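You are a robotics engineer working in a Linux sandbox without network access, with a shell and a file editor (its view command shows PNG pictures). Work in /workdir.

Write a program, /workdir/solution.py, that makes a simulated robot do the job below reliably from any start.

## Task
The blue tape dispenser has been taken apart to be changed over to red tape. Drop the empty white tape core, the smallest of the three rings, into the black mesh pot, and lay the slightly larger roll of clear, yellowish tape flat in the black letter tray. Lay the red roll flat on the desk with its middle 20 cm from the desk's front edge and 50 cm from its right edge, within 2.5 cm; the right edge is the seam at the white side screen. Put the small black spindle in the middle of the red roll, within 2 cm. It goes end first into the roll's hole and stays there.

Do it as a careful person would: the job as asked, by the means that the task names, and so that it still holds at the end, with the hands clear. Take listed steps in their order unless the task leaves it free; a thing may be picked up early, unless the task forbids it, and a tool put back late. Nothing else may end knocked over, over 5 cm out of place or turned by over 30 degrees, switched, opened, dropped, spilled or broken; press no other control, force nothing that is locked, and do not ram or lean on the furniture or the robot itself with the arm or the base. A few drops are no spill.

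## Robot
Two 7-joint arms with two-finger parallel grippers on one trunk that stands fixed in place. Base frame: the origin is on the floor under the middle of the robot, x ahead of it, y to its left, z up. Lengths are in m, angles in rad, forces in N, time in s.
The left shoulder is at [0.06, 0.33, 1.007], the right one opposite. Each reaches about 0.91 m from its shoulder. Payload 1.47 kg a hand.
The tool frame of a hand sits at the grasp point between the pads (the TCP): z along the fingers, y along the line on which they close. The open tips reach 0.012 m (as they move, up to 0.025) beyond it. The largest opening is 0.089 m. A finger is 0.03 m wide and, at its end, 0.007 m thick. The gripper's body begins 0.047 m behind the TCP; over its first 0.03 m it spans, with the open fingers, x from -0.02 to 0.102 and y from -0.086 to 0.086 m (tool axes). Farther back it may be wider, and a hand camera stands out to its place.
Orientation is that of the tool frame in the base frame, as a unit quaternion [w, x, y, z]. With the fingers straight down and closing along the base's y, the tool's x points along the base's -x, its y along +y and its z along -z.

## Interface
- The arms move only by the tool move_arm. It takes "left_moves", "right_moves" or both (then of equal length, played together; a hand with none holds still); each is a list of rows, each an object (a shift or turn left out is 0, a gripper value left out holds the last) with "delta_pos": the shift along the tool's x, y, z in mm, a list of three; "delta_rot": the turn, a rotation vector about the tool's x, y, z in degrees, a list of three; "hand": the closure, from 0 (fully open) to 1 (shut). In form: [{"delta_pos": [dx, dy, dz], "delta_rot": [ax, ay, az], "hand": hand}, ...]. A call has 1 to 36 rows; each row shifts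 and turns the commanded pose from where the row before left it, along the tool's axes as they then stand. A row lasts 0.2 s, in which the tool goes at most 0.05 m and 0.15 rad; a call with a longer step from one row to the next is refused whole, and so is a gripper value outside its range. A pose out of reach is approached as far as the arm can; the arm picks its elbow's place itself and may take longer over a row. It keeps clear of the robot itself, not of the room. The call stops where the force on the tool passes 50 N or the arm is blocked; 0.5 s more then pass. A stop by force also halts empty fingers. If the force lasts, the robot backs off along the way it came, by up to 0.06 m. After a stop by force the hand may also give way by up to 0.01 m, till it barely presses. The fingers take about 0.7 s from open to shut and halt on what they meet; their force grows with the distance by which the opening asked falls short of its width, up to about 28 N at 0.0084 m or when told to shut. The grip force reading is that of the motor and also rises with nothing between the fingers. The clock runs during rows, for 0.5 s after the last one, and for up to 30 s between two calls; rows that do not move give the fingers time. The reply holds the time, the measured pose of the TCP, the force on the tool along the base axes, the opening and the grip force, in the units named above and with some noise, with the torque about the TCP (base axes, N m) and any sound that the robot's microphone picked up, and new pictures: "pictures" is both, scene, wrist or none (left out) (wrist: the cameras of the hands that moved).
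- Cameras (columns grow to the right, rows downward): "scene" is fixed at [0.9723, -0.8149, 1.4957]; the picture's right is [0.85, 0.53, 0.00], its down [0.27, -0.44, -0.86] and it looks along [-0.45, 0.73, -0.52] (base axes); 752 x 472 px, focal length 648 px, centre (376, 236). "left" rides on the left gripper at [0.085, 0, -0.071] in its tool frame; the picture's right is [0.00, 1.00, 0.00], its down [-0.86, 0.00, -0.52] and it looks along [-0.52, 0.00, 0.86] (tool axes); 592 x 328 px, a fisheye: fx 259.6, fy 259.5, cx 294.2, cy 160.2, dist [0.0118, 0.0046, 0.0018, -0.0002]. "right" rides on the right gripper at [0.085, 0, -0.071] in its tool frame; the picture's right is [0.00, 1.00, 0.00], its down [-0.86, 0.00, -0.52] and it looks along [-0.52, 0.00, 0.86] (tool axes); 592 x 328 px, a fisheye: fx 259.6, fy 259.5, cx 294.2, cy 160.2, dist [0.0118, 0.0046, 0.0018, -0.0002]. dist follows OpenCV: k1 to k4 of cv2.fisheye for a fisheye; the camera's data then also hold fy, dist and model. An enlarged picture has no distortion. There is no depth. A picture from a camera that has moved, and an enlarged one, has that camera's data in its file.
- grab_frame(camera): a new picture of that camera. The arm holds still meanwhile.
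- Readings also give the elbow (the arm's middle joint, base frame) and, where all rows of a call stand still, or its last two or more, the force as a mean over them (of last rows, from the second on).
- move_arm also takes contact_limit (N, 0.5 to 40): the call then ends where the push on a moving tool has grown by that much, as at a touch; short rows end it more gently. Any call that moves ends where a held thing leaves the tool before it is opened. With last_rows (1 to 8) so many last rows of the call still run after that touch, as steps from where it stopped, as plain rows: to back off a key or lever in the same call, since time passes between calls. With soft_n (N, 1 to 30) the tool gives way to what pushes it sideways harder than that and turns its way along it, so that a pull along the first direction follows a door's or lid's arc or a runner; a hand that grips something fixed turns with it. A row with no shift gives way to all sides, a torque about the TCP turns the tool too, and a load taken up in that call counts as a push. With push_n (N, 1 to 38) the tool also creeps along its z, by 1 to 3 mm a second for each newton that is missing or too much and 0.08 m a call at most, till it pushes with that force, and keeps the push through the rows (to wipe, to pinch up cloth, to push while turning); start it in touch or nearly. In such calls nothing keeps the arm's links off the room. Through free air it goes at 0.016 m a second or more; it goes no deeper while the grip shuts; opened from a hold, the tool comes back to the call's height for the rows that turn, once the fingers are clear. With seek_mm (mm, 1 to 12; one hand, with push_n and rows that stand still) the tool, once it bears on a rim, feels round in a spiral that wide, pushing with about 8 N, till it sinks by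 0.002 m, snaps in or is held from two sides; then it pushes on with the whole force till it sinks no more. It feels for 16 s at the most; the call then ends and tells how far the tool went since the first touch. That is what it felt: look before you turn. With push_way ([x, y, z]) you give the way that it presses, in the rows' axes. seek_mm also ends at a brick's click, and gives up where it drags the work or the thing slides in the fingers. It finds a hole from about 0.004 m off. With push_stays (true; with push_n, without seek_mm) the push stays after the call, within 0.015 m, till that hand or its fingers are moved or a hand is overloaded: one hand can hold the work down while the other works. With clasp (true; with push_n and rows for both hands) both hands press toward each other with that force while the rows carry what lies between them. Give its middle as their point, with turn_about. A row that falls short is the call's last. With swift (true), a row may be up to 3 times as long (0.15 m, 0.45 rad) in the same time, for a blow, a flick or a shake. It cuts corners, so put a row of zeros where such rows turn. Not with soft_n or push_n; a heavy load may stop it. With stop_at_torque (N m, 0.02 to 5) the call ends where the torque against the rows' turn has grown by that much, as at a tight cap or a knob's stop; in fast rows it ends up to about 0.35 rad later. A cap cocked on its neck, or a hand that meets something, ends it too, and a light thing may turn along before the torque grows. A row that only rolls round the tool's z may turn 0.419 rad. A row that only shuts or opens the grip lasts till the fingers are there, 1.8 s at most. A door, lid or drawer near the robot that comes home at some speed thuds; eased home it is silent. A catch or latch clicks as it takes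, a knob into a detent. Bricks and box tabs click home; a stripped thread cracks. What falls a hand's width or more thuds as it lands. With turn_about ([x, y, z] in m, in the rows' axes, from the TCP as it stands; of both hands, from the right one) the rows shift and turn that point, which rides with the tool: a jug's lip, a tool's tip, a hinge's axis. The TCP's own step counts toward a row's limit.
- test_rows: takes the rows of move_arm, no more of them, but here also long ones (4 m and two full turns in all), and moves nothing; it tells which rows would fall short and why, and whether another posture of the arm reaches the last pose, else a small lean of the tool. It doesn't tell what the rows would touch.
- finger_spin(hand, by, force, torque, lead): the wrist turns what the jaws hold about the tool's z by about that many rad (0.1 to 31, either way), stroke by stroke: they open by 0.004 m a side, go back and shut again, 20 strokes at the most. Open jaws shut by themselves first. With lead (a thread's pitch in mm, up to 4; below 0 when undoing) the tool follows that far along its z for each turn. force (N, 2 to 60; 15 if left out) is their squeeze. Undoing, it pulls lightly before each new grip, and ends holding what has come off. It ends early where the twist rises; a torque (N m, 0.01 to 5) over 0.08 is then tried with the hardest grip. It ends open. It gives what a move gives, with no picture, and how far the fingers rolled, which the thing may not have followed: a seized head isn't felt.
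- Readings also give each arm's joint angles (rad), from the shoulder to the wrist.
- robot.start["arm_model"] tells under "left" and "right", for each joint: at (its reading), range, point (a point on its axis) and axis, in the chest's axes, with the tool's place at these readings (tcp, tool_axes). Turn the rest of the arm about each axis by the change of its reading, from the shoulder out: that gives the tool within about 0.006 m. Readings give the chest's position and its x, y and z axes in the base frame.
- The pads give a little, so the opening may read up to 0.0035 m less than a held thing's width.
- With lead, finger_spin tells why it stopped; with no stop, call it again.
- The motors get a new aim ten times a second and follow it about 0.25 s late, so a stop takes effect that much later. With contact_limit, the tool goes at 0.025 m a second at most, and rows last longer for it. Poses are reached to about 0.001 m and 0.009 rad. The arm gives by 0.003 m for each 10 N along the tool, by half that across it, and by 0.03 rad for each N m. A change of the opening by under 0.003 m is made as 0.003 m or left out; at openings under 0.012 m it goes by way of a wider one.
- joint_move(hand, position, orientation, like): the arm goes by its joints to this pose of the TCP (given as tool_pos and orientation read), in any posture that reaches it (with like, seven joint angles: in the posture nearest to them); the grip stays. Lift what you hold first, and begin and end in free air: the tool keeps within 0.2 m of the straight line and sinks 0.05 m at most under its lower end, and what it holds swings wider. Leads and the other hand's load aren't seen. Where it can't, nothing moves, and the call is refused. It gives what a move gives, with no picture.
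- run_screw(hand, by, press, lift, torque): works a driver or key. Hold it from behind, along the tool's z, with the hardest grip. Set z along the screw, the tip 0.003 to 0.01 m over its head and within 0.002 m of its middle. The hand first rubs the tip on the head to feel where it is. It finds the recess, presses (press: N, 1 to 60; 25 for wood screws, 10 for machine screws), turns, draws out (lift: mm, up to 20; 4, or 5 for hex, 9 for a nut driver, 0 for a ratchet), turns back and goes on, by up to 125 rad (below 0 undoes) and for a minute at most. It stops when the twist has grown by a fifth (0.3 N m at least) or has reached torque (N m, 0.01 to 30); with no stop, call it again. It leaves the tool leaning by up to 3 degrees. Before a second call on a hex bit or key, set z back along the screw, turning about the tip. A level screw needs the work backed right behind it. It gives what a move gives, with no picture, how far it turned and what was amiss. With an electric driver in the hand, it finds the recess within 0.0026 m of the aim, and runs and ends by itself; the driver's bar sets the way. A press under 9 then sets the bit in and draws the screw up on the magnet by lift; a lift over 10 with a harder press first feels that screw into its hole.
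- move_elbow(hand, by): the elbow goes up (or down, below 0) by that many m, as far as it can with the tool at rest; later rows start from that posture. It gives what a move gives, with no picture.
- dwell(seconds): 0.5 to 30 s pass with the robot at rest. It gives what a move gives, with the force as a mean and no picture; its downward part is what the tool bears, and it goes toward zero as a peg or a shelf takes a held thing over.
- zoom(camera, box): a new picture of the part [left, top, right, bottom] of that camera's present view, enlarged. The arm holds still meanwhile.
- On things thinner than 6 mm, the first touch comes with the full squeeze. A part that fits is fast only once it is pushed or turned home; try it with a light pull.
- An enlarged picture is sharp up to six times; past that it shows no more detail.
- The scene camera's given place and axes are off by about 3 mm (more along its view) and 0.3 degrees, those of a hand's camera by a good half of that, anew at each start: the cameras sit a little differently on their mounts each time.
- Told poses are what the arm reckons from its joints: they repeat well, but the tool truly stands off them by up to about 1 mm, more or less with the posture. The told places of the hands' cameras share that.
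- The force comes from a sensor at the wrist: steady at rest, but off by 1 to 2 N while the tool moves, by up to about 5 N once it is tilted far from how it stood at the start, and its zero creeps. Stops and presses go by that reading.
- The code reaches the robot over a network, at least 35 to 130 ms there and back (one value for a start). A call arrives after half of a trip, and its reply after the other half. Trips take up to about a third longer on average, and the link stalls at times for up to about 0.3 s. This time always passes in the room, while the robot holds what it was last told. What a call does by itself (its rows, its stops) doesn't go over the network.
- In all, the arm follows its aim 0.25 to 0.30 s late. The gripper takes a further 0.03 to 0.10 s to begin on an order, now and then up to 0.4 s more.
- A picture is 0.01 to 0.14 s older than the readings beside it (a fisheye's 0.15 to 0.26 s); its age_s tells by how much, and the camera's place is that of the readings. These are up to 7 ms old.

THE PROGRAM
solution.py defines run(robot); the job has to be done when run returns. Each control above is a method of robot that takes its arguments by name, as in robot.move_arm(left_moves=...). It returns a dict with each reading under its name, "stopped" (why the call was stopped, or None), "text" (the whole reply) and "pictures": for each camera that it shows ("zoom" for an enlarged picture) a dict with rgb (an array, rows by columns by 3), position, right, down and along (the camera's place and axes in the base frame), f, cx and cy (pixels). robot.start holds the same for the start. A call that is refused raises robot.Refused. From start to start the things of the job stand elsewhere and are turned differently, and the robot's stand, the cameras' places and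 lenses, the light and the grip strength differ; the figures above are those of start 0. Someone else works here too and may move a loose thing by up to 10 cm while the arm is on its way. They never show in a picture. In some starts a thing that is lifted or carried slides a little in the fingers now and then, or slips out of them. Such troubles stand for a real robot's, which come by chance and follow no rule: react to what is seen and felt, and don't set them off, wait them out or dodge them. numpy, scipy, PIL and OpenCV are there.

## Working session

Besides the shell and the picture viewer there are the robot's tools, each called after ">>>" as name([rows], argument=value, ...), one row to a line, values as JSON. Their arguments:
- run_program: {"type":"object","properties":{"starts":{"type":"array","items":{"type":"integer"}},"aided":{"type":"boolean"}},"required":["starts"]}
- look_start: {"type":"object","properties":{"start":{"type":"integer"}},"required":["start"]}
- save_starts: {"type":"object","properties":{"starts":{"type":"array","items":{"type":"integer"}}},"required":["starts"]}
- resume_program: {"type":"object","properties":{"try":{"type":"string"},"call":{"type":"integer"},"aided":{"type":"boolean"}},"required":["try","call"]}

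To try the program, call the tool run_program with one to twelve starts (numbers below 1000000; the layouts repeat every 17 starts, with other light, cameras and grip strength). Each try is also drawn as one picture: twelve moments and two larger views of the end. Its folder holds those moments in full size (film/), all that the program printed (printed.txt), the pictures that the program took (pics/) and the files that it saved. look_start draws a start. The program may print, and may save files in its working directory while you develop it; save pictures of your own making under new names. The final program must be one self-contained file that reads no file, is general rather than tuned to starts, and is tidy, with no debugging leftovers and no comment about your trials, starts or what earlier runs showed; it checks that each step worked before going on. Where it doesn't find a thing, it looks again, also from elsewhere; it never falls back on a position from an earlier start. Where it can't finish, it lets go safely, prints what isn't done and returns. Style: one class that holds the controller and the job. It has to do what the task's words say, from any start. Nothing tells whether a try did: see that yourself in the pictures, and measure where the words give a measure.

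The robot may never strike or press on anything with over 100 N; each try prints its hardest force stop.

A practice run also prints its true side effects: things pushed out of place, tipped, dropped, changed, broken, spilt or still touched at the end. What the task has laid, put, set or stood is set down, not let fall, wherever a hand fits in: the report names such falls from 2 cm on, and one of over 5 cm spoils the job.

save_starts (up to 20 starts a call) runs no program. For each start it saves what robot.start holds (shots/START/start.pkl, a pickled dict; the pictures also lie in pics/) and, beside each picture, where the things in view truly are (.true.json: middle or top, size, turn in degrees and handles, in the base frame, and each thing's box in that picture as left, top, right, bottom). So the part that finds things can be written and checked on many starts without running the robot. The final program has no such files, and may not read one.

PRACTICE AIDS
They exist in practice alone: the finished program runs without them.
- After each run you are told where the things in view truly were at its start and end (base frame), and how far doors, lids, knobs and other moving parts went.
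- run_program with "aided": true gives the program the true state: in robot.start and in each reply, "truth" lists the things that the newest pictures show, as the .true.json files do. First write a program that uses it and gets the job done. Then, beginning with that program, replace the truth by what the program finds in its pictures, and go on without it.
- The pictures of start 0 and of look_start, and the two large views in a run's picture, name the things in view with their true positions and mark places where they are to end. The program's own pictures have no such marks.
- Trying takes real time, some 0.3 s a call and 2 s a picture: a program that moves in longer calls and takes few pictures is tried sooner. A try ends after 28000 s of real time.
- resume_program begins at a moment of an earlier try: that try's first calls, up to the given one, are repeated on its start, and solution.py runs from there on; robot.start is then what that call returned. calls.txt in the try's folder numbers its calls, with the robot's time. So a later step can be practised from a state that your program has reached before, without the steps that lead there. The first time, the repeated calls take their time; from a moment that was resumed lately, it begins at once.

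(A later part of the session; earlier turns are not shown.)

>>> run_program(starts=[7004,7012,7009,7003,7005,7019], aided=true)

```text
start 7004: the program ran to its end; ended at 352 s after 195 calls; force stops 0; side effects: none; picture: runs/028_start7004/film.png
truly, at the start (base frame, m): empty tape core middle [0.672, -0.045, 0.756], turned -118.0 degrees; pen pot middle [0.558, 0.278, 0.799], turned -166.0 degrees; clear tape roll middle [0.801, -0.072, 0.756], turned -90.0 degrees; letter tray middle [0.6, -0.261, 0.782], turned 177.0 degrees; red marking tape middle [0.426, 0.13, 0.756], turned 118.0 degrees; middle desk top [0.69, 0.08, 0.75], turned -90.0 degrees; tape spindle middle [0.512, 0.033, 0.765], turned 94.0 degrees
truly, at the end (base frame, m): empty tape core middle [0.563, 0.273, 0.76], turned -68.0 degrees; pen pot middle [0.56, 0.278, 0.799], turned -166.0 degrees; clear tape roll middle [0.598, -0.26, 0.76], turned -102.0 degrees; letter tray middle [0.6, -0.261, 0.782], turned 177.0 degrees; red marking tape middle [0.604, 0.043, 0.756], turned 119.0 degrees; middle desk top [0.69, 0.08, 0.75], turned -90.0 degrees; tape spindle middle [0.604, 0.043, 0.765], turned 89.0 degrees; stapler arm middle [0.531, -0.651, 0.791], turned to -0.0 degrees (shut 0.0, open 9.0); eraser middle [0.54, 0.48, 0.756], turned -90.0 degrees; stapler middle [0.53, -0.65, 0.766], turned -20.0 degrees
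truly, parts that move: stapler arm turns from 0 (shut) to 9 (open) degrees: -0 at the start, -0 to -0 on the way, -0 at the end; front right aerial turns from 0 (shut) to -75 (open) degrees: -16.2 at the start, -16.2 to -16.2 on the way, -16.2 at the end; pairing button slides from 0 (shut) to 2 (open) mm: -0 at the start, -0 to -0 on the way, -0 at the end; wi-fi button slides from 0 (shut) to 2 (open) mm: -0 at the start, -0 to -0 on the way, -0 at the end; router power button slides from 0 (shut) to 2 (open) mm: -0 at the start, -0 to -0 on the way, -0 at the end; right aerial turns from 0 (shut) to -75 (open) degrees: -5.1 at the start, -5.1 to -5.1 on the way, -5.1 at the end; cable flap turns from 0 (shut) to 100 (open) degrees: 27 at the start, 27 to 27 on the way, 27 at the end; tape end slides from 0 (shut) to 90 (open) mm: 0 at the start, 0 to 0 on the way, 0 at the end
mode ('core', 'pot', (-0.06, 0))
dropped from 0.012 to [0.495, 0.274, 0.756] aim [0.498 0.278 0.   ]
Trouble: the core is not in the hand.
All four steps are done.

start 7012: the program ran to its end; ended at 355 s after 196 calls; force stops 0; side effects: none; picture: runs/028_start7012/film.png
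truly, at the start (base frame, m): empty tape core middle [0.55, 0.026, 0.756], turned -112.0 degrees; pen pot middle [0.443, 0.292, 0.799], turned 41.0 degrees; clear tape roll middle [0.801, -0.072, 0.756], turned -90.0 degrees; letter tray middle [0.57, -0.247, 0.782], turned -177.0 degrees; red marking tape middle [0.554, 0.398, 0.756], turned -7.0 degrees; middle desk top [0.69, 0.08, 0.75], turned -90.0 degrees; tape spindle middle [0.646, 0.254, 0.765], turned 160.0 degrees
truly, at the end (base frame, m): empty tape core middle [0.442, 0.294, 0.76], turned -87.0 degrees; pen pot middle [0.443, 0.292, 0.799], turned 41.0 degrees; clear tape roll middle [0.569, -0.248, 0.76], turned 23.0 degrees; letter tray middle [0.57, -0.247, 0.782], turned -177.0 degrees; red marking tape middle [0.601, 0.038, 0.756], turned -83.0 degrees; middle desk top [0.69, 0.08, 0.75], turned -90.0 degrees; tape spindle middle [0.601, 0.038, 0.765], turned 147.0 degrees; stapler arm middle [0.531, -0.651, 0.791], turned to -0.0 degrees (shut 0.0, open 9.0); eraser middle [0.54, 0.48, 0.756], turned -90.0 degrees; stapler middle [0.53, -0.65, 0.766], turned -20.0 degrees
truly, parts that move: stapler arm turns from 0 (shut) to 9 (open) degrees: -0 at the start, -0 to -0 on the way, -0 at the end; front right aerial turns from 0 (shut) to -75 (open) degrees: -16.2 at the start, -16.2 to -16.2 on the way, -16.2 at the end; pairing button slides from 0 (shut) to 2 (open) mm: -0 at the start, -0 to -0 on the way, -0 at the end; wi-fi button slides from 0 (shut) to 2 (open) mm: -0 at the start, -0 to -0 on the way, -0 at the end; router power button slides from 0 (shut) to 2 (open) mm: -0 at the start, -0 to -0 on the way, -0 at the end; right aerial turns from 0 (shut) to -75 (open) degrees: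 -5.1 at the start, -5.1 to -5.1 on the way, -5.1 at the end; tape end slides from 0 (shut) to 90 (open) mm: 0 at the start, 0 to 0 on the way, -0 at the end; cable flap turns from 0 (shut) to 100 (open) degrees: 27 at the start, 27 to 27 on the way, 27 at the end
mode ('clear', 'tray', (-0.118, -0.1))
dropped from 0.012 to [0.648, -0.14, 0.76] aim [ 0.683 -0.141  0.   ]
Trouble: the clear roll is not in the hand.
All four steps are done.

start 7009: the program ran to its end; ended at 269 s after 148 calls; force stops 0; side effects: none; picture: runs/028_start7009/film.png
truly, at the start (base frame, m): empty tape core middle [0.51, 0.15, 0.756], turned 137.0 degrees; pen pot middle [0.491, 0.25, 0.799], turned 126.0 degrees; clear tape roll middle [0.801, -0.072, 0.756], turned -90.0 degrees; letter tray middle [0.548, -0.308, 0.782], turned 155.0 degrees; red marking tape middle [0.475, -0.014, 0.756], turned 111.0 degrees; middle desk top [0.69, 0.08, 0.75], turned -90.0 degrees; tape spindle middle [0.616, -0.064, 0.765], turned 35.0 degrees
truly, at the end (base frame, m): empty tape core middle [0.49, 0.251, 0.76], turned 73.0 degrees; pen pot middle [0.491, 0.25, 0.799], turned 126.0 degrees; clear tape roll middle [0.549, -0.308, 0.76], turned -106.0 degrees; letter tray middle [0.548, -0.308, 0.782], turned 155.0 degrees; red marking tape middle [0.601, 0.041, 0.756], turned 114.0 degrees; middle desk top [0.69, 0.08, 0.75], turned -90.0 degrees; tape spindle middle [0.601, 0.041, 0.765], turned 25.0 degrees; stapler arm middle [0.531, -0.651, 0.791], turned to -0.0 degrees (shut 0.0, open 9.0); eraser middle [0.54, 0.48, 0.756], turned -90.0 degrees; stapler middle [0.53, -0.65, 0.766], turned -20.0 degrees
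truly, parts that move: stapler arm turns from 0 (shut) to 9 (open) degrees: -0 at the start, -0 to -0 on the way, -0 at the end; front right aerial turns from 0 (shut) to -75 (open) degrees: -16.2 at the start, -16.2 to -16.2 on the way, -16.2 at the end; pairing button slides from 0 (shut) to 2 (open) mm: -0 at the start, -0 to -0 on the way, -0 at the end; wi-fi button slides from 0 (shut) to 2 (open) mm: -0 at the start, -0 to -0 on the way, -0 at the end; router power button slides from 0 (shut) to 2 (open) mm: -0 at the start, -0 to -0 on the way, -0 at the end; right aerial turns from 0 (shut) to -75 (open) degrees: -5.1 at the start, -5.1 to -5.1 on the way, -5.1 at the end; cable flap turns from 0 (shut) to 100 (open) degrees: 27 at the start, 27 to 27 on the way, 27 at the end; tape end slides from 0 (shut) to 90 (open) mm: 0 at the start, 0 to 0 on the way, 0 at the end
mode ('belief', (0.03, 0.085))
All four steps are done.

start 7003: the program ran to its end; ended at 259 s after 147 calls; force stops 0; side effects: none; picture: runs/028_start7003/film.png
truly, at the start (base frame, m): empty tape core middle [0.458, -0.047, 0.756], turned -162.0 degrees; pen pot middle [0.57, 0.295, 0.799], turned 141.0 degrees; clear tape roll middle [0.801, -0.072, 0.756], turned -90.0 degrees; letter tray middle [0.559, -0.305, 0.782], turned -96.0 degrees; red marking tape middle [0.746, 0.247, 0.756], turned 5.0 degrees; middle desk top [0.69, 0.08, 0.75], turned -90.0 degrees; tape spindle middle [0.476, 0.082, 0.765], turned 34.0 degrees
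truly, at the end (base frame, m): empty tape core middle [0.568, 0.312, 0.76], turned -119.0 degrees; pen pot middle [0.57, 0.295, 0.799], turned 141.0 degrees; clear tape roll middle [0.559, -0.307, 0.76], turned -107.0 degrees; letter tray middle [0.559, -0.305, 0.782], turned -96.0 degrees; red marking tape middle [0.602, 0.037, 0.756], turned -32.0 degrees; middle desk top [0.69, 0.08, 0.75], turned -90.0 degrees; tape spindle middle [0.602, 0.037, 0.765], turned 26.0 degrees; stapler arm middle [0.531, -0.651, 0.791], turned to -0.0 degrees (shut 0.0, open 9.0); eraser middle [0.54, 0.48, 0.756], turned -90.0 degrees; stapler middle [0.53, -0.65, 0.766], turned -20.0 degrees
truly, parts that move: stapler arm turns from 0 (shut) to 9 (open) degrees: -0 at the start, -0 to -0 on the way, -0 at the end; front right aerial turns from 0 (shut) to -75 (open) degrees: -16.2 at the start, -16.2 to -16.2 on the way, -16.2 at the end; pairing button slides from 0 (shut) to 2 (open) mm: -0 at the start, -0 to -0 on the way, -0 at the end; wi-fi button slides from 0 (shut) to 2 (open) mm: -0 at the start, -0 to -0 on the way, -0 at the end; router power button slides from 0 (shut) to 2 (open) mm: -0 at the start, -0 to -0 on the way, -0 at the end; right aerial turns from 0 (shut) to -75 (open) degrees: -5.1 at the start, -5.1 to -5.1 on the way, -5.1 at the end; cable flap turns from 0 (shut) to 100 (open) degrees: 27 at the start, 27 to 27 on the way, 27 at the end; socket switch turns from -9 (shut) to 9 (open) degrees: 9 at the start, 9 to 9 on the way, 9 at the end
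mode ('belief', (-0.06, -0.06))
All four steps are done.

start 7005: the program ran to its end; ended at 392 s after 210 calls; force stops 0; side effects: none; picture: runs/028_start7005/film.png
truly, at the start (base frame, m): empty tape core middle [0.637, -0.012, 0.756], turned -167.0 degrees; pen pot middle [0.477, 0.254, 0.799], turned 171.0 degrees; clear tape roll middle [0.801, -0.122, 0.756], turned -90.0 degrees; letter tray middle [0.539, -0.343, 0.782], turned 20.0 degrees; red marking tape middle [0.727, 0.137, 0.756], turned -128.0 degrees; middle desk top [0.69, 0.03, 0.75], turned -90.0 degrees; tape spindle middle [0.523, 0.178, 0.765], turned 48.0 degrees
truly, at the end (base frame, m): empty tape core middle [0.479, 0.256, 0.76], turned -162.0 degrees; pen pot middle [0.477, 0.254, 0.799], turned 171.0 degrees; clear tape roll middle [0.538, -0.342, 0.76], turned -101.0 degrees; letter tray middle [0.539, -0.343, 0.782], turned 20.0 degrees; red marking tape middle [0.601, -0.011, 0.756], turned -143.0 degrees; middle desk top [0.69, 0.03, 0.75], turned -90.0 degrees; tape spindle middle [0.601, -0.01, 0.765], turned 83.0 degrees; eraser middle [0.54, 0.43, 0.756], turned -90.0 degrees; stapler arm middle [0.531, -0.7, 0.791], turned to -0.0 degrees (shut 0.0, open 9.0); tape end middle [0.515, -0.337, 0.76], slid to 0.0 (shut 0.0, open 0.09); stapler middle [0.53, -0.7, 0.766], turned -20.0 degrees
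truly, parts that move: stapler arm turns from 0 (shut) to 9 (open) degrees: -0 at the start, -0 to -0 on the way, -0 at the end; front right aerial turns from 0 (shut) to -75 (open) degrees: -16.2 at the start, -16.2 to -16.2 on the way, -16.2 at the end; wi-fi button slides from 0 (shut) to 2 (open) mm: -0 at the start, -0 to -0 on the way, -0 at the end; pairing button slides from 0 (shut) to 2 (open) mm: -0 at the start, -0 to -0 on the way, -0 at the end; router power button slides from 0 (shut) to 2 (open) mm: -0 at the start, -0 to -0 on the way, -0 at the end; right aerial turns from 0 (shut) to -75 (open) degrees: -5.1 at the start, -5.1 to -5.1 on the way, -5.1 at the end; tape end slides from 0 (shut) to 90 (open) mm: 0 at the start, 0 to 0 on the way, 0 at the end; cable flap turns from 0 (shut) to 100 (open) degrees: 27 at the start, 27 to 27 on the way, 27 at the end
mode ('core', 'pot', (0.03, -0.052))
dropped from 0.032 to [0.505, 0.205, 0.756] aim [0.507 0.202 0.   ]
Trouble: the core is not in the hand.
All four steps are done.

start 7019: the program ran to its end; ended at 384 s after 204 calls; force stops 0; side effects: none; picture: runs/028_start7019/film.png
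truly, at the start (base frame, m): empty tape core middle [0.475, 0.007, 0.756], turned -82.0 degrees; pen pot middle [0.551, 0.272, 0.799], turned 170.0 degrees; clear tape roll middle [0.801, -0.072, 0.756], turned -90.0 degrees; letter tray middle [0.64, -0.25, 0.782], turned -90.0 degrees; red marking tape middle [0.437, 0.295, 0.756], turned 49.0 degrees; middle desk top [0.69, 0.08, 0.75], turned -90.0 degrees; tape spindle middle [0.43, 0.128, 0.765], turned 122.0 degrees
truly, at the end (base frame, m): empty tape core middle [0.549, 0.27, 0.76], turned -52.0 degrees; pen pot middle [0.551, 0.272, 0.799], turned 170.0 degrees; clear tape roll middle [0.64, -0.247, 0.76], turned -179.0 degrees; letter tray middle [0.64, -0.25, 0.782], turned -90.0 degrees; red marking tape middle [0.604, 0.039, 0.756], turned -22.0 degrees; middle desk top [0.69, 0.08, 0.75], turned -90.0 degrees; tape spindle middle [0.604, 0.039, 0.765], turned 142.0 degrees; stapler arm middle [0.531, -0.651, 0.791], turned to -0.0 degrees (shut 0.0, open 9.0); eraser middle [0.54, 0.48, 0.756], turned -90.0 degrees; stapler middle [0.53, -0.65, 0.766], turned -20.0 degrees
truly, parts that move: stapler arm turns from 0 (shut) to 9 (open) degrees: -0 at the start, -0 to -0 on the way, -0 at the end; front right aerial turns from 0 (shut) to -75 (open) degrees: -16.2 at the start, -16.2 to -16.2 on the way, -16.2 at the end; pairing button slides from 0 (shut) to 2 (open) mm: -0 at the start, -0 to -0 on the way, -0 at the end; wi-fi button slides from 0 (shut) to 2 (open) mm: -0 at the start, -0 to -0 on the way, -0 at the end; router power button slides from 0 (shut) to 2 (open) mm: -0 at the start, -0 to -0 on the way, -0 at the end; right aerial turns from 0 (shut) to -75 (open) degrees: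 -5.1 at the start, -5.1 to -5.1 on the way, -5.1 at the end; cable flap turns from 0 (shut) to 100 (open) degrees: 27 at the start, 27 to 27 on the way, 27 at the end; socket switch turns from -9 (shut) to 9 (open) degrees: 9 at the start, 9 to 9 on the way, 9 at the end
mode ('clear', 'tray', (-0.148, 0.12))
dropped from 0.056 to [0.803, -0.097, 0.756] aim [ 0.76  -0.102  0.   ]
Trouble: the clear roll is not in the hand.
All four steps are done.
```

```bash
cd /workdir && cat dev/build.sh && dev/build.sh && wc solution.py && awk 'length>120' solution.py | wc -l && python -m pyflakes solution.py
```

```text
#!/bin/bash
# build.sh [extra files...]: concatenates the parts into solution.py
cd /workdir/dev; cat p1_head.py p2_see.py p3_act.py "$@" > ../solution.py; python3 -m py_compile ../solution.py && wc -l ../solution.py; rm -rf ../__pycache__
1306 ../solution.py
 1306  8417 72888 solution.py
0
python3.13: No module named pyflakes
```

```bash
cd /workdir && sed -n 1,420p solution.py
```

```text
"""Sorts the parts of a tape dispenser on a desk with a two-armed robot.

The hand cameras survey the desk from above. The open steps are then done in their order, each
checked by eye and by touch. Any trouble leads to a new survey, and so does the last step.

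A pose is [x, y, z, heading, lean, roll] of the TCP. The heading is the way that the hand
camera's side faces, and a positive lean swings the fingers towards that side.
"""
import itertools

import cv2
import numpy as np
from scipy import ndimage, optimize
from scipy.spatial.transform import Rotation

UP = np.array([0.0, 0.0, 1.0])
SIDE = {"left": 1, "right": -1}

# The robot.
SHOULDER = {hand: np.array([0.06, 0.33 * side, 1.007]) for hand, side in SIDE.items()}
UPPER_ARM, FOREARM, WRIST_OFFSET, HAND_LENGTH = 0.298, 0.351, 0.076, 0.247
SHORTEST_STRETCH, EASY_STRETCH, LONGEST_STRETCH = 0.22, 0.632, 0.644
LEAST_LEAN, MOST_LEAN, MOST_SPIN = -0.55, 1.0, 2.45
CAMERA = np.array([0.085, 0.0, -0.071])
FULL_GAP, PAD_HALF_WIDTH = 0.089, 0.016

# The furniture and the things.
CORE, CLEAR, RED, SPINDLE, POT = "core", "clear roll", "red roll", "spindle", "pot"
DESK, DESK_WIDTH, DESK_DEPTH = 0.75, 1.08, 0.53
SCREEN_START, SCREEN_HEIGHT, SCREEN_THICKNESS = 0.25, 0.185, 0.012
TRAY_HALF, TRAY_HEIGHT, TRAY_LIP, FLOOR_THICKNESS = np.array([0.1275, 0.1725]), 0.065, 0.012, 0.004
POT_RADIUS, POT_HEIGHT = 0.04, 0.098
RING_HEIGHT = 0.012
RING_WALLS = ((0.0128, 0.0136), (0.0161, 0.01735))
SPINDLE_HALF, BARREL_HALF = 0.015, 0.0105
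BARREL_RADIUS, BARREL_END_RADIUS, BARREL_BORE = 0.01185, 0.01145, 0.01006
WIDTH = {CORE: 0.0345, CLEAR: 0.042, RED: 0.0465, SPINDLE: 0.0245}
TAPE_END = 0.006  # how far it stands off the clear roll

# How the spindle can rest, as its tilt and the height of its middle.
ON_PIN, ON_END, LEANING, LYING = (0.0, SPINDLE_HALF), (0.0, BARREL_HALF), (0.45, 0.0146), (np.pi / 2, BARREL_RADIUS)
STANCES = ON_PIN, ON_END, LEANING, LYING

# The red roll's place, from the desk's front edge and from its right edge.
GOAL_FROM_FRONT, GOAL_FROM_RIGHT = 0.20, 0.50

STEPS = {CORE: "drop the core into the pot", CLEAR: "lay the clear roll in the tray",
         RED: "lay the red roll in its place", SPINDLE: "put the spindle into the red roll"}
ROUNDS = 12

# Where the hand cameras look down from, and how that pattern shifts from one survey to the next.
STATIONS = {"left": ((0.48, 0.5), (0.76, 0.5), (0.76, 0.2), (0.48, 0.2)),
            "right": ((0.48, -0.4), (0.76, -0.4), (0.76, -0.1), (0.48, -0.1))}
STATION_SHIFTS = ((0.0, 0.0), (0.04, -0.07), (-0.05, 0.1), (0.08, 0.06), (-0.04, -0.12))
STATION_HEIGHT, TRAVEL_HEIGHT, HOVER, LOWEST_CARRY = 0.38, DESK + 0.27, 0.14, 0.035

# Where the fingers' lowest corner goes to drag a ring: so far behind the middle of its hole, and so deep.
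HOOK_BACK, HOOK_DEPTH = 0.007, 0.005
SPARE_MARGIN = 0.002


class TapeChangeover:
    """The controller and the job. A step that fails raises RuntimeError and is tried again."""

    def __init__(self, robot):
        self.robot = robot
        self.state = dict(robot.start)
        self.mounts = {hand: self.camera_mount(hand) for hand in SIDE}
        self.shifts = {hand: np.zeros(3) for hand in SIDE}  # of the cameras on their mounts
        self.carried = None  # hand, name, place in the hand, pose where it was taken
        self.lifted = set()  # taken and not set down since
        self.failed_grips = []
        self.front = None  # offset and angle of the desk's front edge
        self.seam = None  # the desk's right edge, along the front edge
        self.tray = None  # x, y, yaw
        self.pot = None  # x, y
        self.places = {}  # middles of the rings and the spindle
        self.spindle_axis = UP
        self.spokes = 0.0
        self.clutter = None

    # ---------------------------------------------------------------- geometry

    @staticmethod
    def wrap(angle):
        return (angle + np.pi) % (2 * np.pi) - np.pi

    @staticmethod
    def unit(vectors):
        return vectors / np.maximum(np.linalg.norm(vectors, axis=-1, keepdims=True), 1e-12)

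    @staticmethod
    def level(angle):
        """Horizontal unit vectors."""
        return np.stack([np.cos(angle), np.sin(angle), np.zeros_like(angle)], -1)

    @staticmethod
    def apart(a, b):
        """Horizontal distance."""
        return float(np.hypot(a[0] - b[0], a[1] - b[1]))

    @staticmethod
    def grid(xs, ys, z):
        x, y = np.meshgrid(xs, ys, indexing="ij")
        return np.stack([x, y, np.full_like(x, z)], -1)

    @staticmethod
    def axes(pose):
        """The tool's axes, as columns, at a pose."""
        return Rotation.from_euler("ZYX", [pose[3], -pose[4], np.pi + pose[5]]).as_matrix()

    @staticmethod
    def raised(pose, height):
        return pose + np.array([0, 0, height, 0, 0, 0])

    @staticmethod
    def shifted(pose, shift):
        return pose + np.array([*shift, 0, 0, 0])

    @staticmethod
    def bearing(hand, point):
        return np.arctan2(point[1] - SHOULDER[hand][1], point[0] - SHOULDER[hand][0])

    def frame(self, hand):
        """The measured place and axes of a tool."""
        w, x, y, z = self.state[hand + "_orientation"]
        return np.array(self.state[hand + "_tool_pos"]), Rotation.from_quat([x, y, z, w]).as_matrix()

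    def pose(self, hand):
        """The measured pose, its heading unwound as the last joint stands."""
        place, axes = self.frame(hand)
        heading, pitch, roll = Rotation.from_matrix(axes).as_euler("ZYX")
        about = self.bearing(hand, place) + SIDE[hand] * self.state[hand + "_joint angles"][6]
        return np.array([*place, about + self.wrap(heading - about), -pitch, self.wrap(roll - np.pi)])

    def gap(self, hand):
        return self.state[hand + "_finger_gap"]

    @staticmethod
    def fingertip(gap):
        """How far the tips reach beyond the TCP at an opening."""
        return np.sqrt(0.055 ** 2 - (gap / 2 - 0.009) ** 2) - 0.030

    def hand_parts(self, gap):
        """Points on the hand's parts in tool axes: those that its camera sees, and the others."""
        tip, half = self.fingertip(gap), gap / 2
        knee_y = np.interp(gap, [0, 0.025, 0.049, FULL_GAP], [0.055, 0.063, 0.074, 0.087])
        knee_z = np.interp(gap, [0, 0.025, 0.049, FULL_GAP], [-0.038, -0.042, -0.049, -0.066])
        finger = [(0.016, half, half + 0.007, tip - 0.039, tip),
                  (0.008, half, half + 0.014, tip - 0.040, tip - 0.008),
                  (0.014, half + 0.002, half + 0.018, -0.050, tip - 0.038),
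                  (0.007, half + 0.015, (half + 0.018 + knee_y) / 2, -0.060, (tip + knee_z) / 2 - 0.012),
                  (0.007, 0.050, knee_y, knee_z - 0.020, knee_z + 0.012)]
        seen = [(-x, x, s * y0, s * y1, z0, z1) for s in (-1, 1) for x, y0, y1, z0, z1 in finger]
        seen.append((-0.024, 0.030, -0.052, 0.052, -0.090, -0.047))
        others = [(-0.040, 0.040, -0.052, 0.052, -0.150, -0.090), (-0.057, -0.030, -0.018, 0.018, -0.120, -0.080),
                  (0.075, 0.110, -0.022, 0.022, -0.100, -0.066), (0.030, 0.080, -0.012, 0.012, -0.120, -0.090),
                  (-0.045, 0.045, -0.045, 0.045, -0.300, -0.150)]
        return [self.box_points(box, 0.008) for box in seen], [self.box_points(box, 0.016) for box in others]

    @staticmethod
    def box_points(box, spacing):
        """Points on a box's two x faces and its far z face."""
        ticks = [np.linspace(a, b, int(abs(b - a) / spacing) + 2) for a, b in zip(box[::2], box[1::2])]
        points = np.stack(np.meshgrid(*ticks, indexing="ij"), -1)
        keep = np.ones(points.shape[:3], bool)
        keep[1:-1, 1:-1, :-1] = False
        return points[keep]

    def from_front(self, points):
        """Distance behind the desk's front edge."""
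        offset, angle = self.front
        return np.asarray(points)[..., :2] @ self.level(angle)[:2] - offset

    def desk_point(self, depth, across, z=DESK):
        """The point so far behind the front edge and so far to the left along it."""
        offset, angle = self.front
        depth, across = np.asarray(depth)[..., None], np.asarray(across)[..., None]
        return (offset + depth) * self.level(angle) + across * self.level(angle + np.pi / 2) + z * UP

    @staticmethod
    def outside_box(points, box, half):
        """Signed horizontal distance from a rectangle that stands at (x, y, yaw)."""
        dx, dy = points[..., 0] - box[0], points[..., 1] - box[1]
        u = np.abs(dx * np.cos(box[2]) + dy * np.sin(box[2])) - half[0]
        v = np.abs(dy * np.cos(box[2]) - dx * np.sin(box[2])) - half[1]
        return np.hypot(np.maximum(u, 0), np.maximum(v, 0)) + np.minimum(np.maximum(u, v), 0)

    def goal(self):
        """Where the red roll's middle is to be."""
        return self.desk_point(GOAL_FROM_FRONT, self.seam + GOAL_FROM_RIGHT, DESK + RING_HEIGHT / 2)

    def in_tray(self, point):
        return self.outside_box(np.asarray(point), self.tray, TRAY_HALF) < 0

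    def in_pot(self, point):
        return self.apart(point, self.pot) < POT_RADIUS

    def ground(self, point):
        """Height of what a thing at this place lies on."""
        return DESK + FLOOR_THICKNESS * (self.in_tray(point) or self.in_pot(point))

    # ---------------------------------------------------------------- cameras

    def call(self, control, **arguments):
        reply = getattr(self.robot, control)(**arguments)
        self.state.update(reply)
        return reply

    def camera_mount(self, hand):
        """A hand camera's data in its tool's axes."""
        place, axes = self.frame(hand)
        mount = dict(self.robot.start["pictures"][hand])
        mount["position"] = axes.T @ (mount["position"] - place)
        mount.update({name: axes.T @ mount[name] for name in ("right", "down", "along")})
        return mount

    @staticmethod
    def project(camera, points):
        """The pixels at which points appear."""
        offset = np.asarray(points) - camera["position"]
        x, y, z = offset @ camera["right"], offset @ camera["down"], offset @ camera["along"]
        if camera.get("model") == "fisheye":
            radius = np.maximum(np.hypot(x, y), 1e-9)
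            angle = np.arctan2(radius, z)
            scale = angle * np.polyval([*camera["dist"][::-1], 1.0], angle ** 2) / radius
        else:
            scale = 1 / np.maximum(z, 1e-3)
        return np.stack([camera["cx"] + camera["f"] * x * scale,
                         camera["cy"] + camera.get("fy", camera["f"]) * y * scale], -1)

    def sample(self, view, layer, points):
        """A picture layer's values where these points appear; NaN where they are not seen."""
        pixels = np.clip(self.project(view, points), -10, 2000).astype(np.float32)
        shape = pixels.shape[:-1]
        values = cv2.remap(view[layer], pixels.reshape(-1, shape[-1], 2), None, cv2.INTER_LINEAR,
                           borderMode=cv2.BORDER_CONSTANT, borderValue=(np.nan,) * 3)
        return values.reshape(shape + view[layer].shape[2:])

    def develop(self, picture, hand):
        """Adds log brightness and log colour, both relative to the desk, with the hand blanked out."""
        place, axes = self.frame(hand)
        view = dict(picture, hand=(place, axes, self.gap(hand)))
        view["position"] = picture["position"] + axes @ self.shifts[hand]
        rgb = cv2.GaussianBlur(picture["rgb"].astype(np.float32) + 5, (0, 0), 0.6)
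        hidden = np.zeros(rgb.shape[:2], np.uint8)
        for part in self.hand_parts(self.gap(hand))[0]:
            outline = cv2.convexHull(np.clip(self.project(view, place + part @ axes.T), -9000, 9000).astype(np.int32))
            cv2.fillConvexPoly(hidden, outline, 1)
            cv2.polylines(hidden, [outline], True, 1, int(view["f"] * 0.04))
        if view.get("model") == "fisheye":
            rows, columns = np.indices(hidden.shape)
            hidden[np.hypot(columns - view["cx"], rows - view["cy"]) > 1.08 * view["f"]] = 1
        view["bare"] = np.log(rgb.mean(2))
        view["colour"] = np.where(hidden[..., None], np.nan, np.log(rgb))
        desk = self.sample(view, "colour", self.grid(np.arange(0.36, 1.0, 0.006), np.arange(-0.6, 0.7, 0.006), DESK))
        desk = desk[np.isfinite(desk[..., 0])]
        if len(desk) < 20:
            desk = np.log(rgb[::8, ::8]).reshape(-1, 3)
        brightness = desk.mean(1)
        white = np.median(desk[np.abs(brightness - np.percentile(brightness, 80, method="nearest")) < 0.1], 0)
        view["colour"] -= white
        view["grey"] = np.where(hidden, np.nan, view["bare"] - white.mean())
        return view

    def frame_view(self, hand):
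        """The hand camera's whole picture."""
        return self.develop(self.call("grab_frame", camera=hand)["pictures"][hand], hand)

    def zoom_view(self, hand, point, span):
        """An enlarged picture, about span wide, round a point."""
        place, axes = self.frame(hand)
        camera = dict(self.mounts[hand], position=place + axes @ self.mounts[hand]["position"])
        camera.update({name: axes @ camera[name] for name in ("right", "down", "along")})
        height, width = camera["rgb"].shape[:2]
        half = max(camera["f"] * np.arctan2(span / 2, np.linalg.norm(point - camera["position"])), width / 12)
        u, v = np.clip(self.project(camera, point), 20, [width - 20, height - 20])
        tall = min(half / 2, v, height - v)
        box = [max(u - half, 0), v - tall, min(u + half, width), v + tall]
        return self.develop(self.call("zoom", camera=hand, box=[int(b) for b in box])["pictures"]["zoom"], hand)

    # ---------------------------------------------------------------- fitting outlines

    def circle(self, centre, radius, axis=UP, count=72):
        """Points on a circle, its tangents there, and the ways outward."""
        first = self.unit(np.cross(axis, [0.6, 0.8, 0.0]) + 1e-9 * UP)
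        second = np.cross(axis, first)
        angles = np.linspace(0, 2 * np.pi, count, endpoint=False)[:, None]
        outward = np.cos(angles) * first + np.sin(angles) * second
        return centre + radius * outward, np.cos(angles) * second - np.sin(angles) * first, outward

    def segment(self, start, end, outward, count):
        """Points on a straight edge, in the same form as a circle's."""
        points = np.linspace(start, end, count + 2)[1:-1]
        return points, np.tile(self.unit(end - start), (count, 1)), np.tile(outward, (count, 1))

    def finger_edges(self, view, shift):
        """The outline of the fingers' ends, as seen by a camera that is shifted on its mount."""
        place, axes, gap = view["hand"]
        inner, outer, tip = gap / 2, gap / 2 + 0.0078, self.fingertip(gap) - 0.0007
        lines = np.array([((0.0145, inner + 0.0025, tip), (0.0145, outer - 0.001, tip), (1, 0, 1)),
                          ((0.012, inner, tip - 0.0005), (-0.012, inner, tip - 0.0005), (0, -1, 0)),
                          ((-0.014, inner, tip - 0.004), (-0.014, inner, tip - 0.030), (0, -1, 0)),
                          ((0.0145, outer, tip - 0.002), (0.0145, outer, tip - 0.016), (0, 1, 0))])
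        origin = place - axes @ shift
        return [self.segment(origin + start, origin + end, outward, 10)
                for start, end, outward in np.vstack([lines, lines * [1, -1, 1]]) @ axes.T]

    def ring_edges(self, view, top, axis=UP):
        """The two white walls on a ring's upper face. An edge's third part points to its bright side."""
        edges = []
        for inner, outer in RING_WALLS:
            points, tangents, outward = self.circle(top, outer, axis)
            edges += [self.circle(top, inner, axis), (points, tangents, -outward)]
        return edges

    def spindle_edges(self, view, centre, axis):
        """The spindle's outline, and the bore and the pin of the end that faces the camera."""
        sight = self.unit(view["position"] - centre)
        axis = axis if axis @ sight >= 0 else -axis
        across, aslant = self.unit(np.cross(axis, sight) + 1e-9), np.linalg.norm(np.cross(axis, sight))
        edges = []
        for end in (1, -1):
            points, tangents, outward = self.circle(centre + end * BARREL_HALF * axis, BARREL_END_RADIUS, axis)
            shown = end * np.sum(outward * (view["position"] - points), 1) < 0
            edges.append((points[shown], tangents[shown], (points - centre)[shown]))
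            side = centre + end * BARREL_RADIUS * across
            edges.append(self.segment(side - 0.008 * axis, side + 0.008 * axis, end * across, 2 + int(20 * aslant)))
        if axis @ sight > 0.3:
            edges.append(self.circle(centre + BARREL_HALF * axis, BARREL_BORE, axis))
        return edges

    def resting(self, stance, x, y, towards):
        """Middle and axis of the spindle that rests at a place with its axis tilted towards a heading."""
        tilt, height = stance
        return np.array([x, y, self.ground((x, y)) + height]), np.cos(tilt) * UP + np.sin(tilt) * self.level(towards)

    def pot_edges(self, view, centre):
        """Both sides of the pot's rim and the outline of its bottom."""
        top = np.array([*centre, DESK + POT_HEIGHT - 0.001])
        points, tangents, outward = self.circle(top, POT_RADIUS - 0.004)
        return [self.circle(top, POT_RADIUS), (points, tangents, -outward),
                self.circle(np.array([*centre, DESK + FLOOR_THICKNESS]), POT_RADIUS - 0.001)]

    def tray_edges(self, view, tray):
        """The tray's outline: of each wall the foot if it faces the camera, else the top. The last wall is low."""
        edges = []
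        for wall in range(4):
            outward, along = self.level(tray[2] + wall * np.pi / 2), self.level(tray[2] + (wall + 1) * np.pi / 2)
            middle = np.array([*tray[:2], DESK]) + (TRAY_HALF[wall % 2] - 0.003) * outward
            facing = (view["position"] - middle) @ outward > 0
            middle[2] += 0.003 if facing else TRAY_HEIGHT if wall < 3 else TRAY_LIP
            half = TRAY_HALF[1 - wall % 2] * along
            edges.append(self.segment(middle - half, middle + half, outward + (-UP if facing else UP) * 0.5, 24))
        return edges

    def contrast(self, view, edges, step, layer="grey"):
        """How much brighter the picture is a step to the bright side of each edge point than to the other."""
        points, tangents, bright = (np.concatenate(part) for part in zip(*edges))
        across = self.unit(np.cross(tangents, view["position"] - points))
        across *= step * np.sign(np.sum(across * bright, 1, keepdims=True))
        values = self.sample(view, layer, np.stack([points + across, points - across]))
        return values[0] - values[1]

    def match(self, views, outline, values, step, strong, layer="grey"):
        """How well an outline is borne out by the pictures, from -1 to 1."""
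        contrast = np.concatenate([self.contrast(view, outline(view, values), step, layer) for view in views])
        seen = np.isfinite(contrast)
        return float(np.tanh(contrast[seen] / strong).sum() / max(seen.sum(), 0.7 * len(contrast) / len(views)))

    def fit(self, views, outline, values, scales, steps, strong, layer="grey"):
        """Shifts an outline's values to the best match, with ever finer steps; gives them and the match."""
        values, score = np.array(values, float), 0.0
        for step in steps:
            simplex = values + np.vstack([np.zeros(len(values)), np.diag(scales) * step])
            result = optimize.minimize(lambda v: -self.match(views, outline, v, step, strong, layer), values,
                                       method="Nelder-Mead", options={"initial_simplex": simplex, "xatol": step / 8,
                                                                      "fatol": 1e-3, "maxfev": 60 * len(values)})
            values, score = result.x, -result.fun
        return values, score

    def calibrate(self, hand, views, also):
        """Finds how far a hand's camera sits off its told place, by its fingers, and corrects its views."""
        steps = (0.004, 0.002, 0.001, 0.0005)
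        shift, score = max((self.fit(views, self.finger_edges, np.zeros(3), (1, 1, 1), steps[first:], 1.0, "bare")
                            for first in range(3)), key=lambda fit: fit[1])
        if score > 0.25 and np.linalg.norm(self.shifts[hand] + shift) < 0.016:
            self.shifts[hand] += shift
            for view in views + also:
                view["position"] = view["position"] + view["hand"][1] @ shift

    # ---------------------------------------------------------------- finding things

    @staticmethod
    def band(inner, outer, spacing):
        """A kernel that averages over a ring."""
        ticks = np.arange(-int(0.032 / spacing) if outer < 0.032 else -int(outer / spacing) - 1, 1) * spacing
        ticks = np.concatenate([ticks, -ticks[-2::-1]])
        radius = np.hypot(*np.meshgrid(ticks, ticks))
        kernel = np.clip(np.minimum(radius - inner, outer - radius) / spacing + 0.5, 0, 1)
        return (kernel / kernel.sum()).astype(np.float32)

    @staticmethod
    def peaks(scores, points, least, size):
        """The points of a map's local maxima, best first."""
        found = np.argwhere((scores > least) & (scores == ndimage.maximum_filter(scores, size)))
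        return [points[tuple(index)] for index in sorted(found, key=lambda index: -scores[tuple(index)])]

    def plan_grid(self, centre, half, spacing, z):
        ticks = np.arange(-half, half, spacing)
        return self.grid(centre[0] + ticks, centre[1] + ticks, z)

    def darkness(self, views, points):
        """From 0 (as light as the desk) to 1, weighted towards the lightest view; NaN where none sees it."""
        stack = np.array([np.clip((-self.sample(view, "grey", points) - 0.2) / 0.3, 0, 1) for view in views])
        mean = np.nansum(stack, 0) / np.maximum(np.isfinite(stack).sum(0), 1)
        return 0.7 * mean + 0.3 * np.fmin.reduce(stack)

    def find_front(self, views):
        """The desk's front edge: the long line where the dark floor gives way to the light top."""
```

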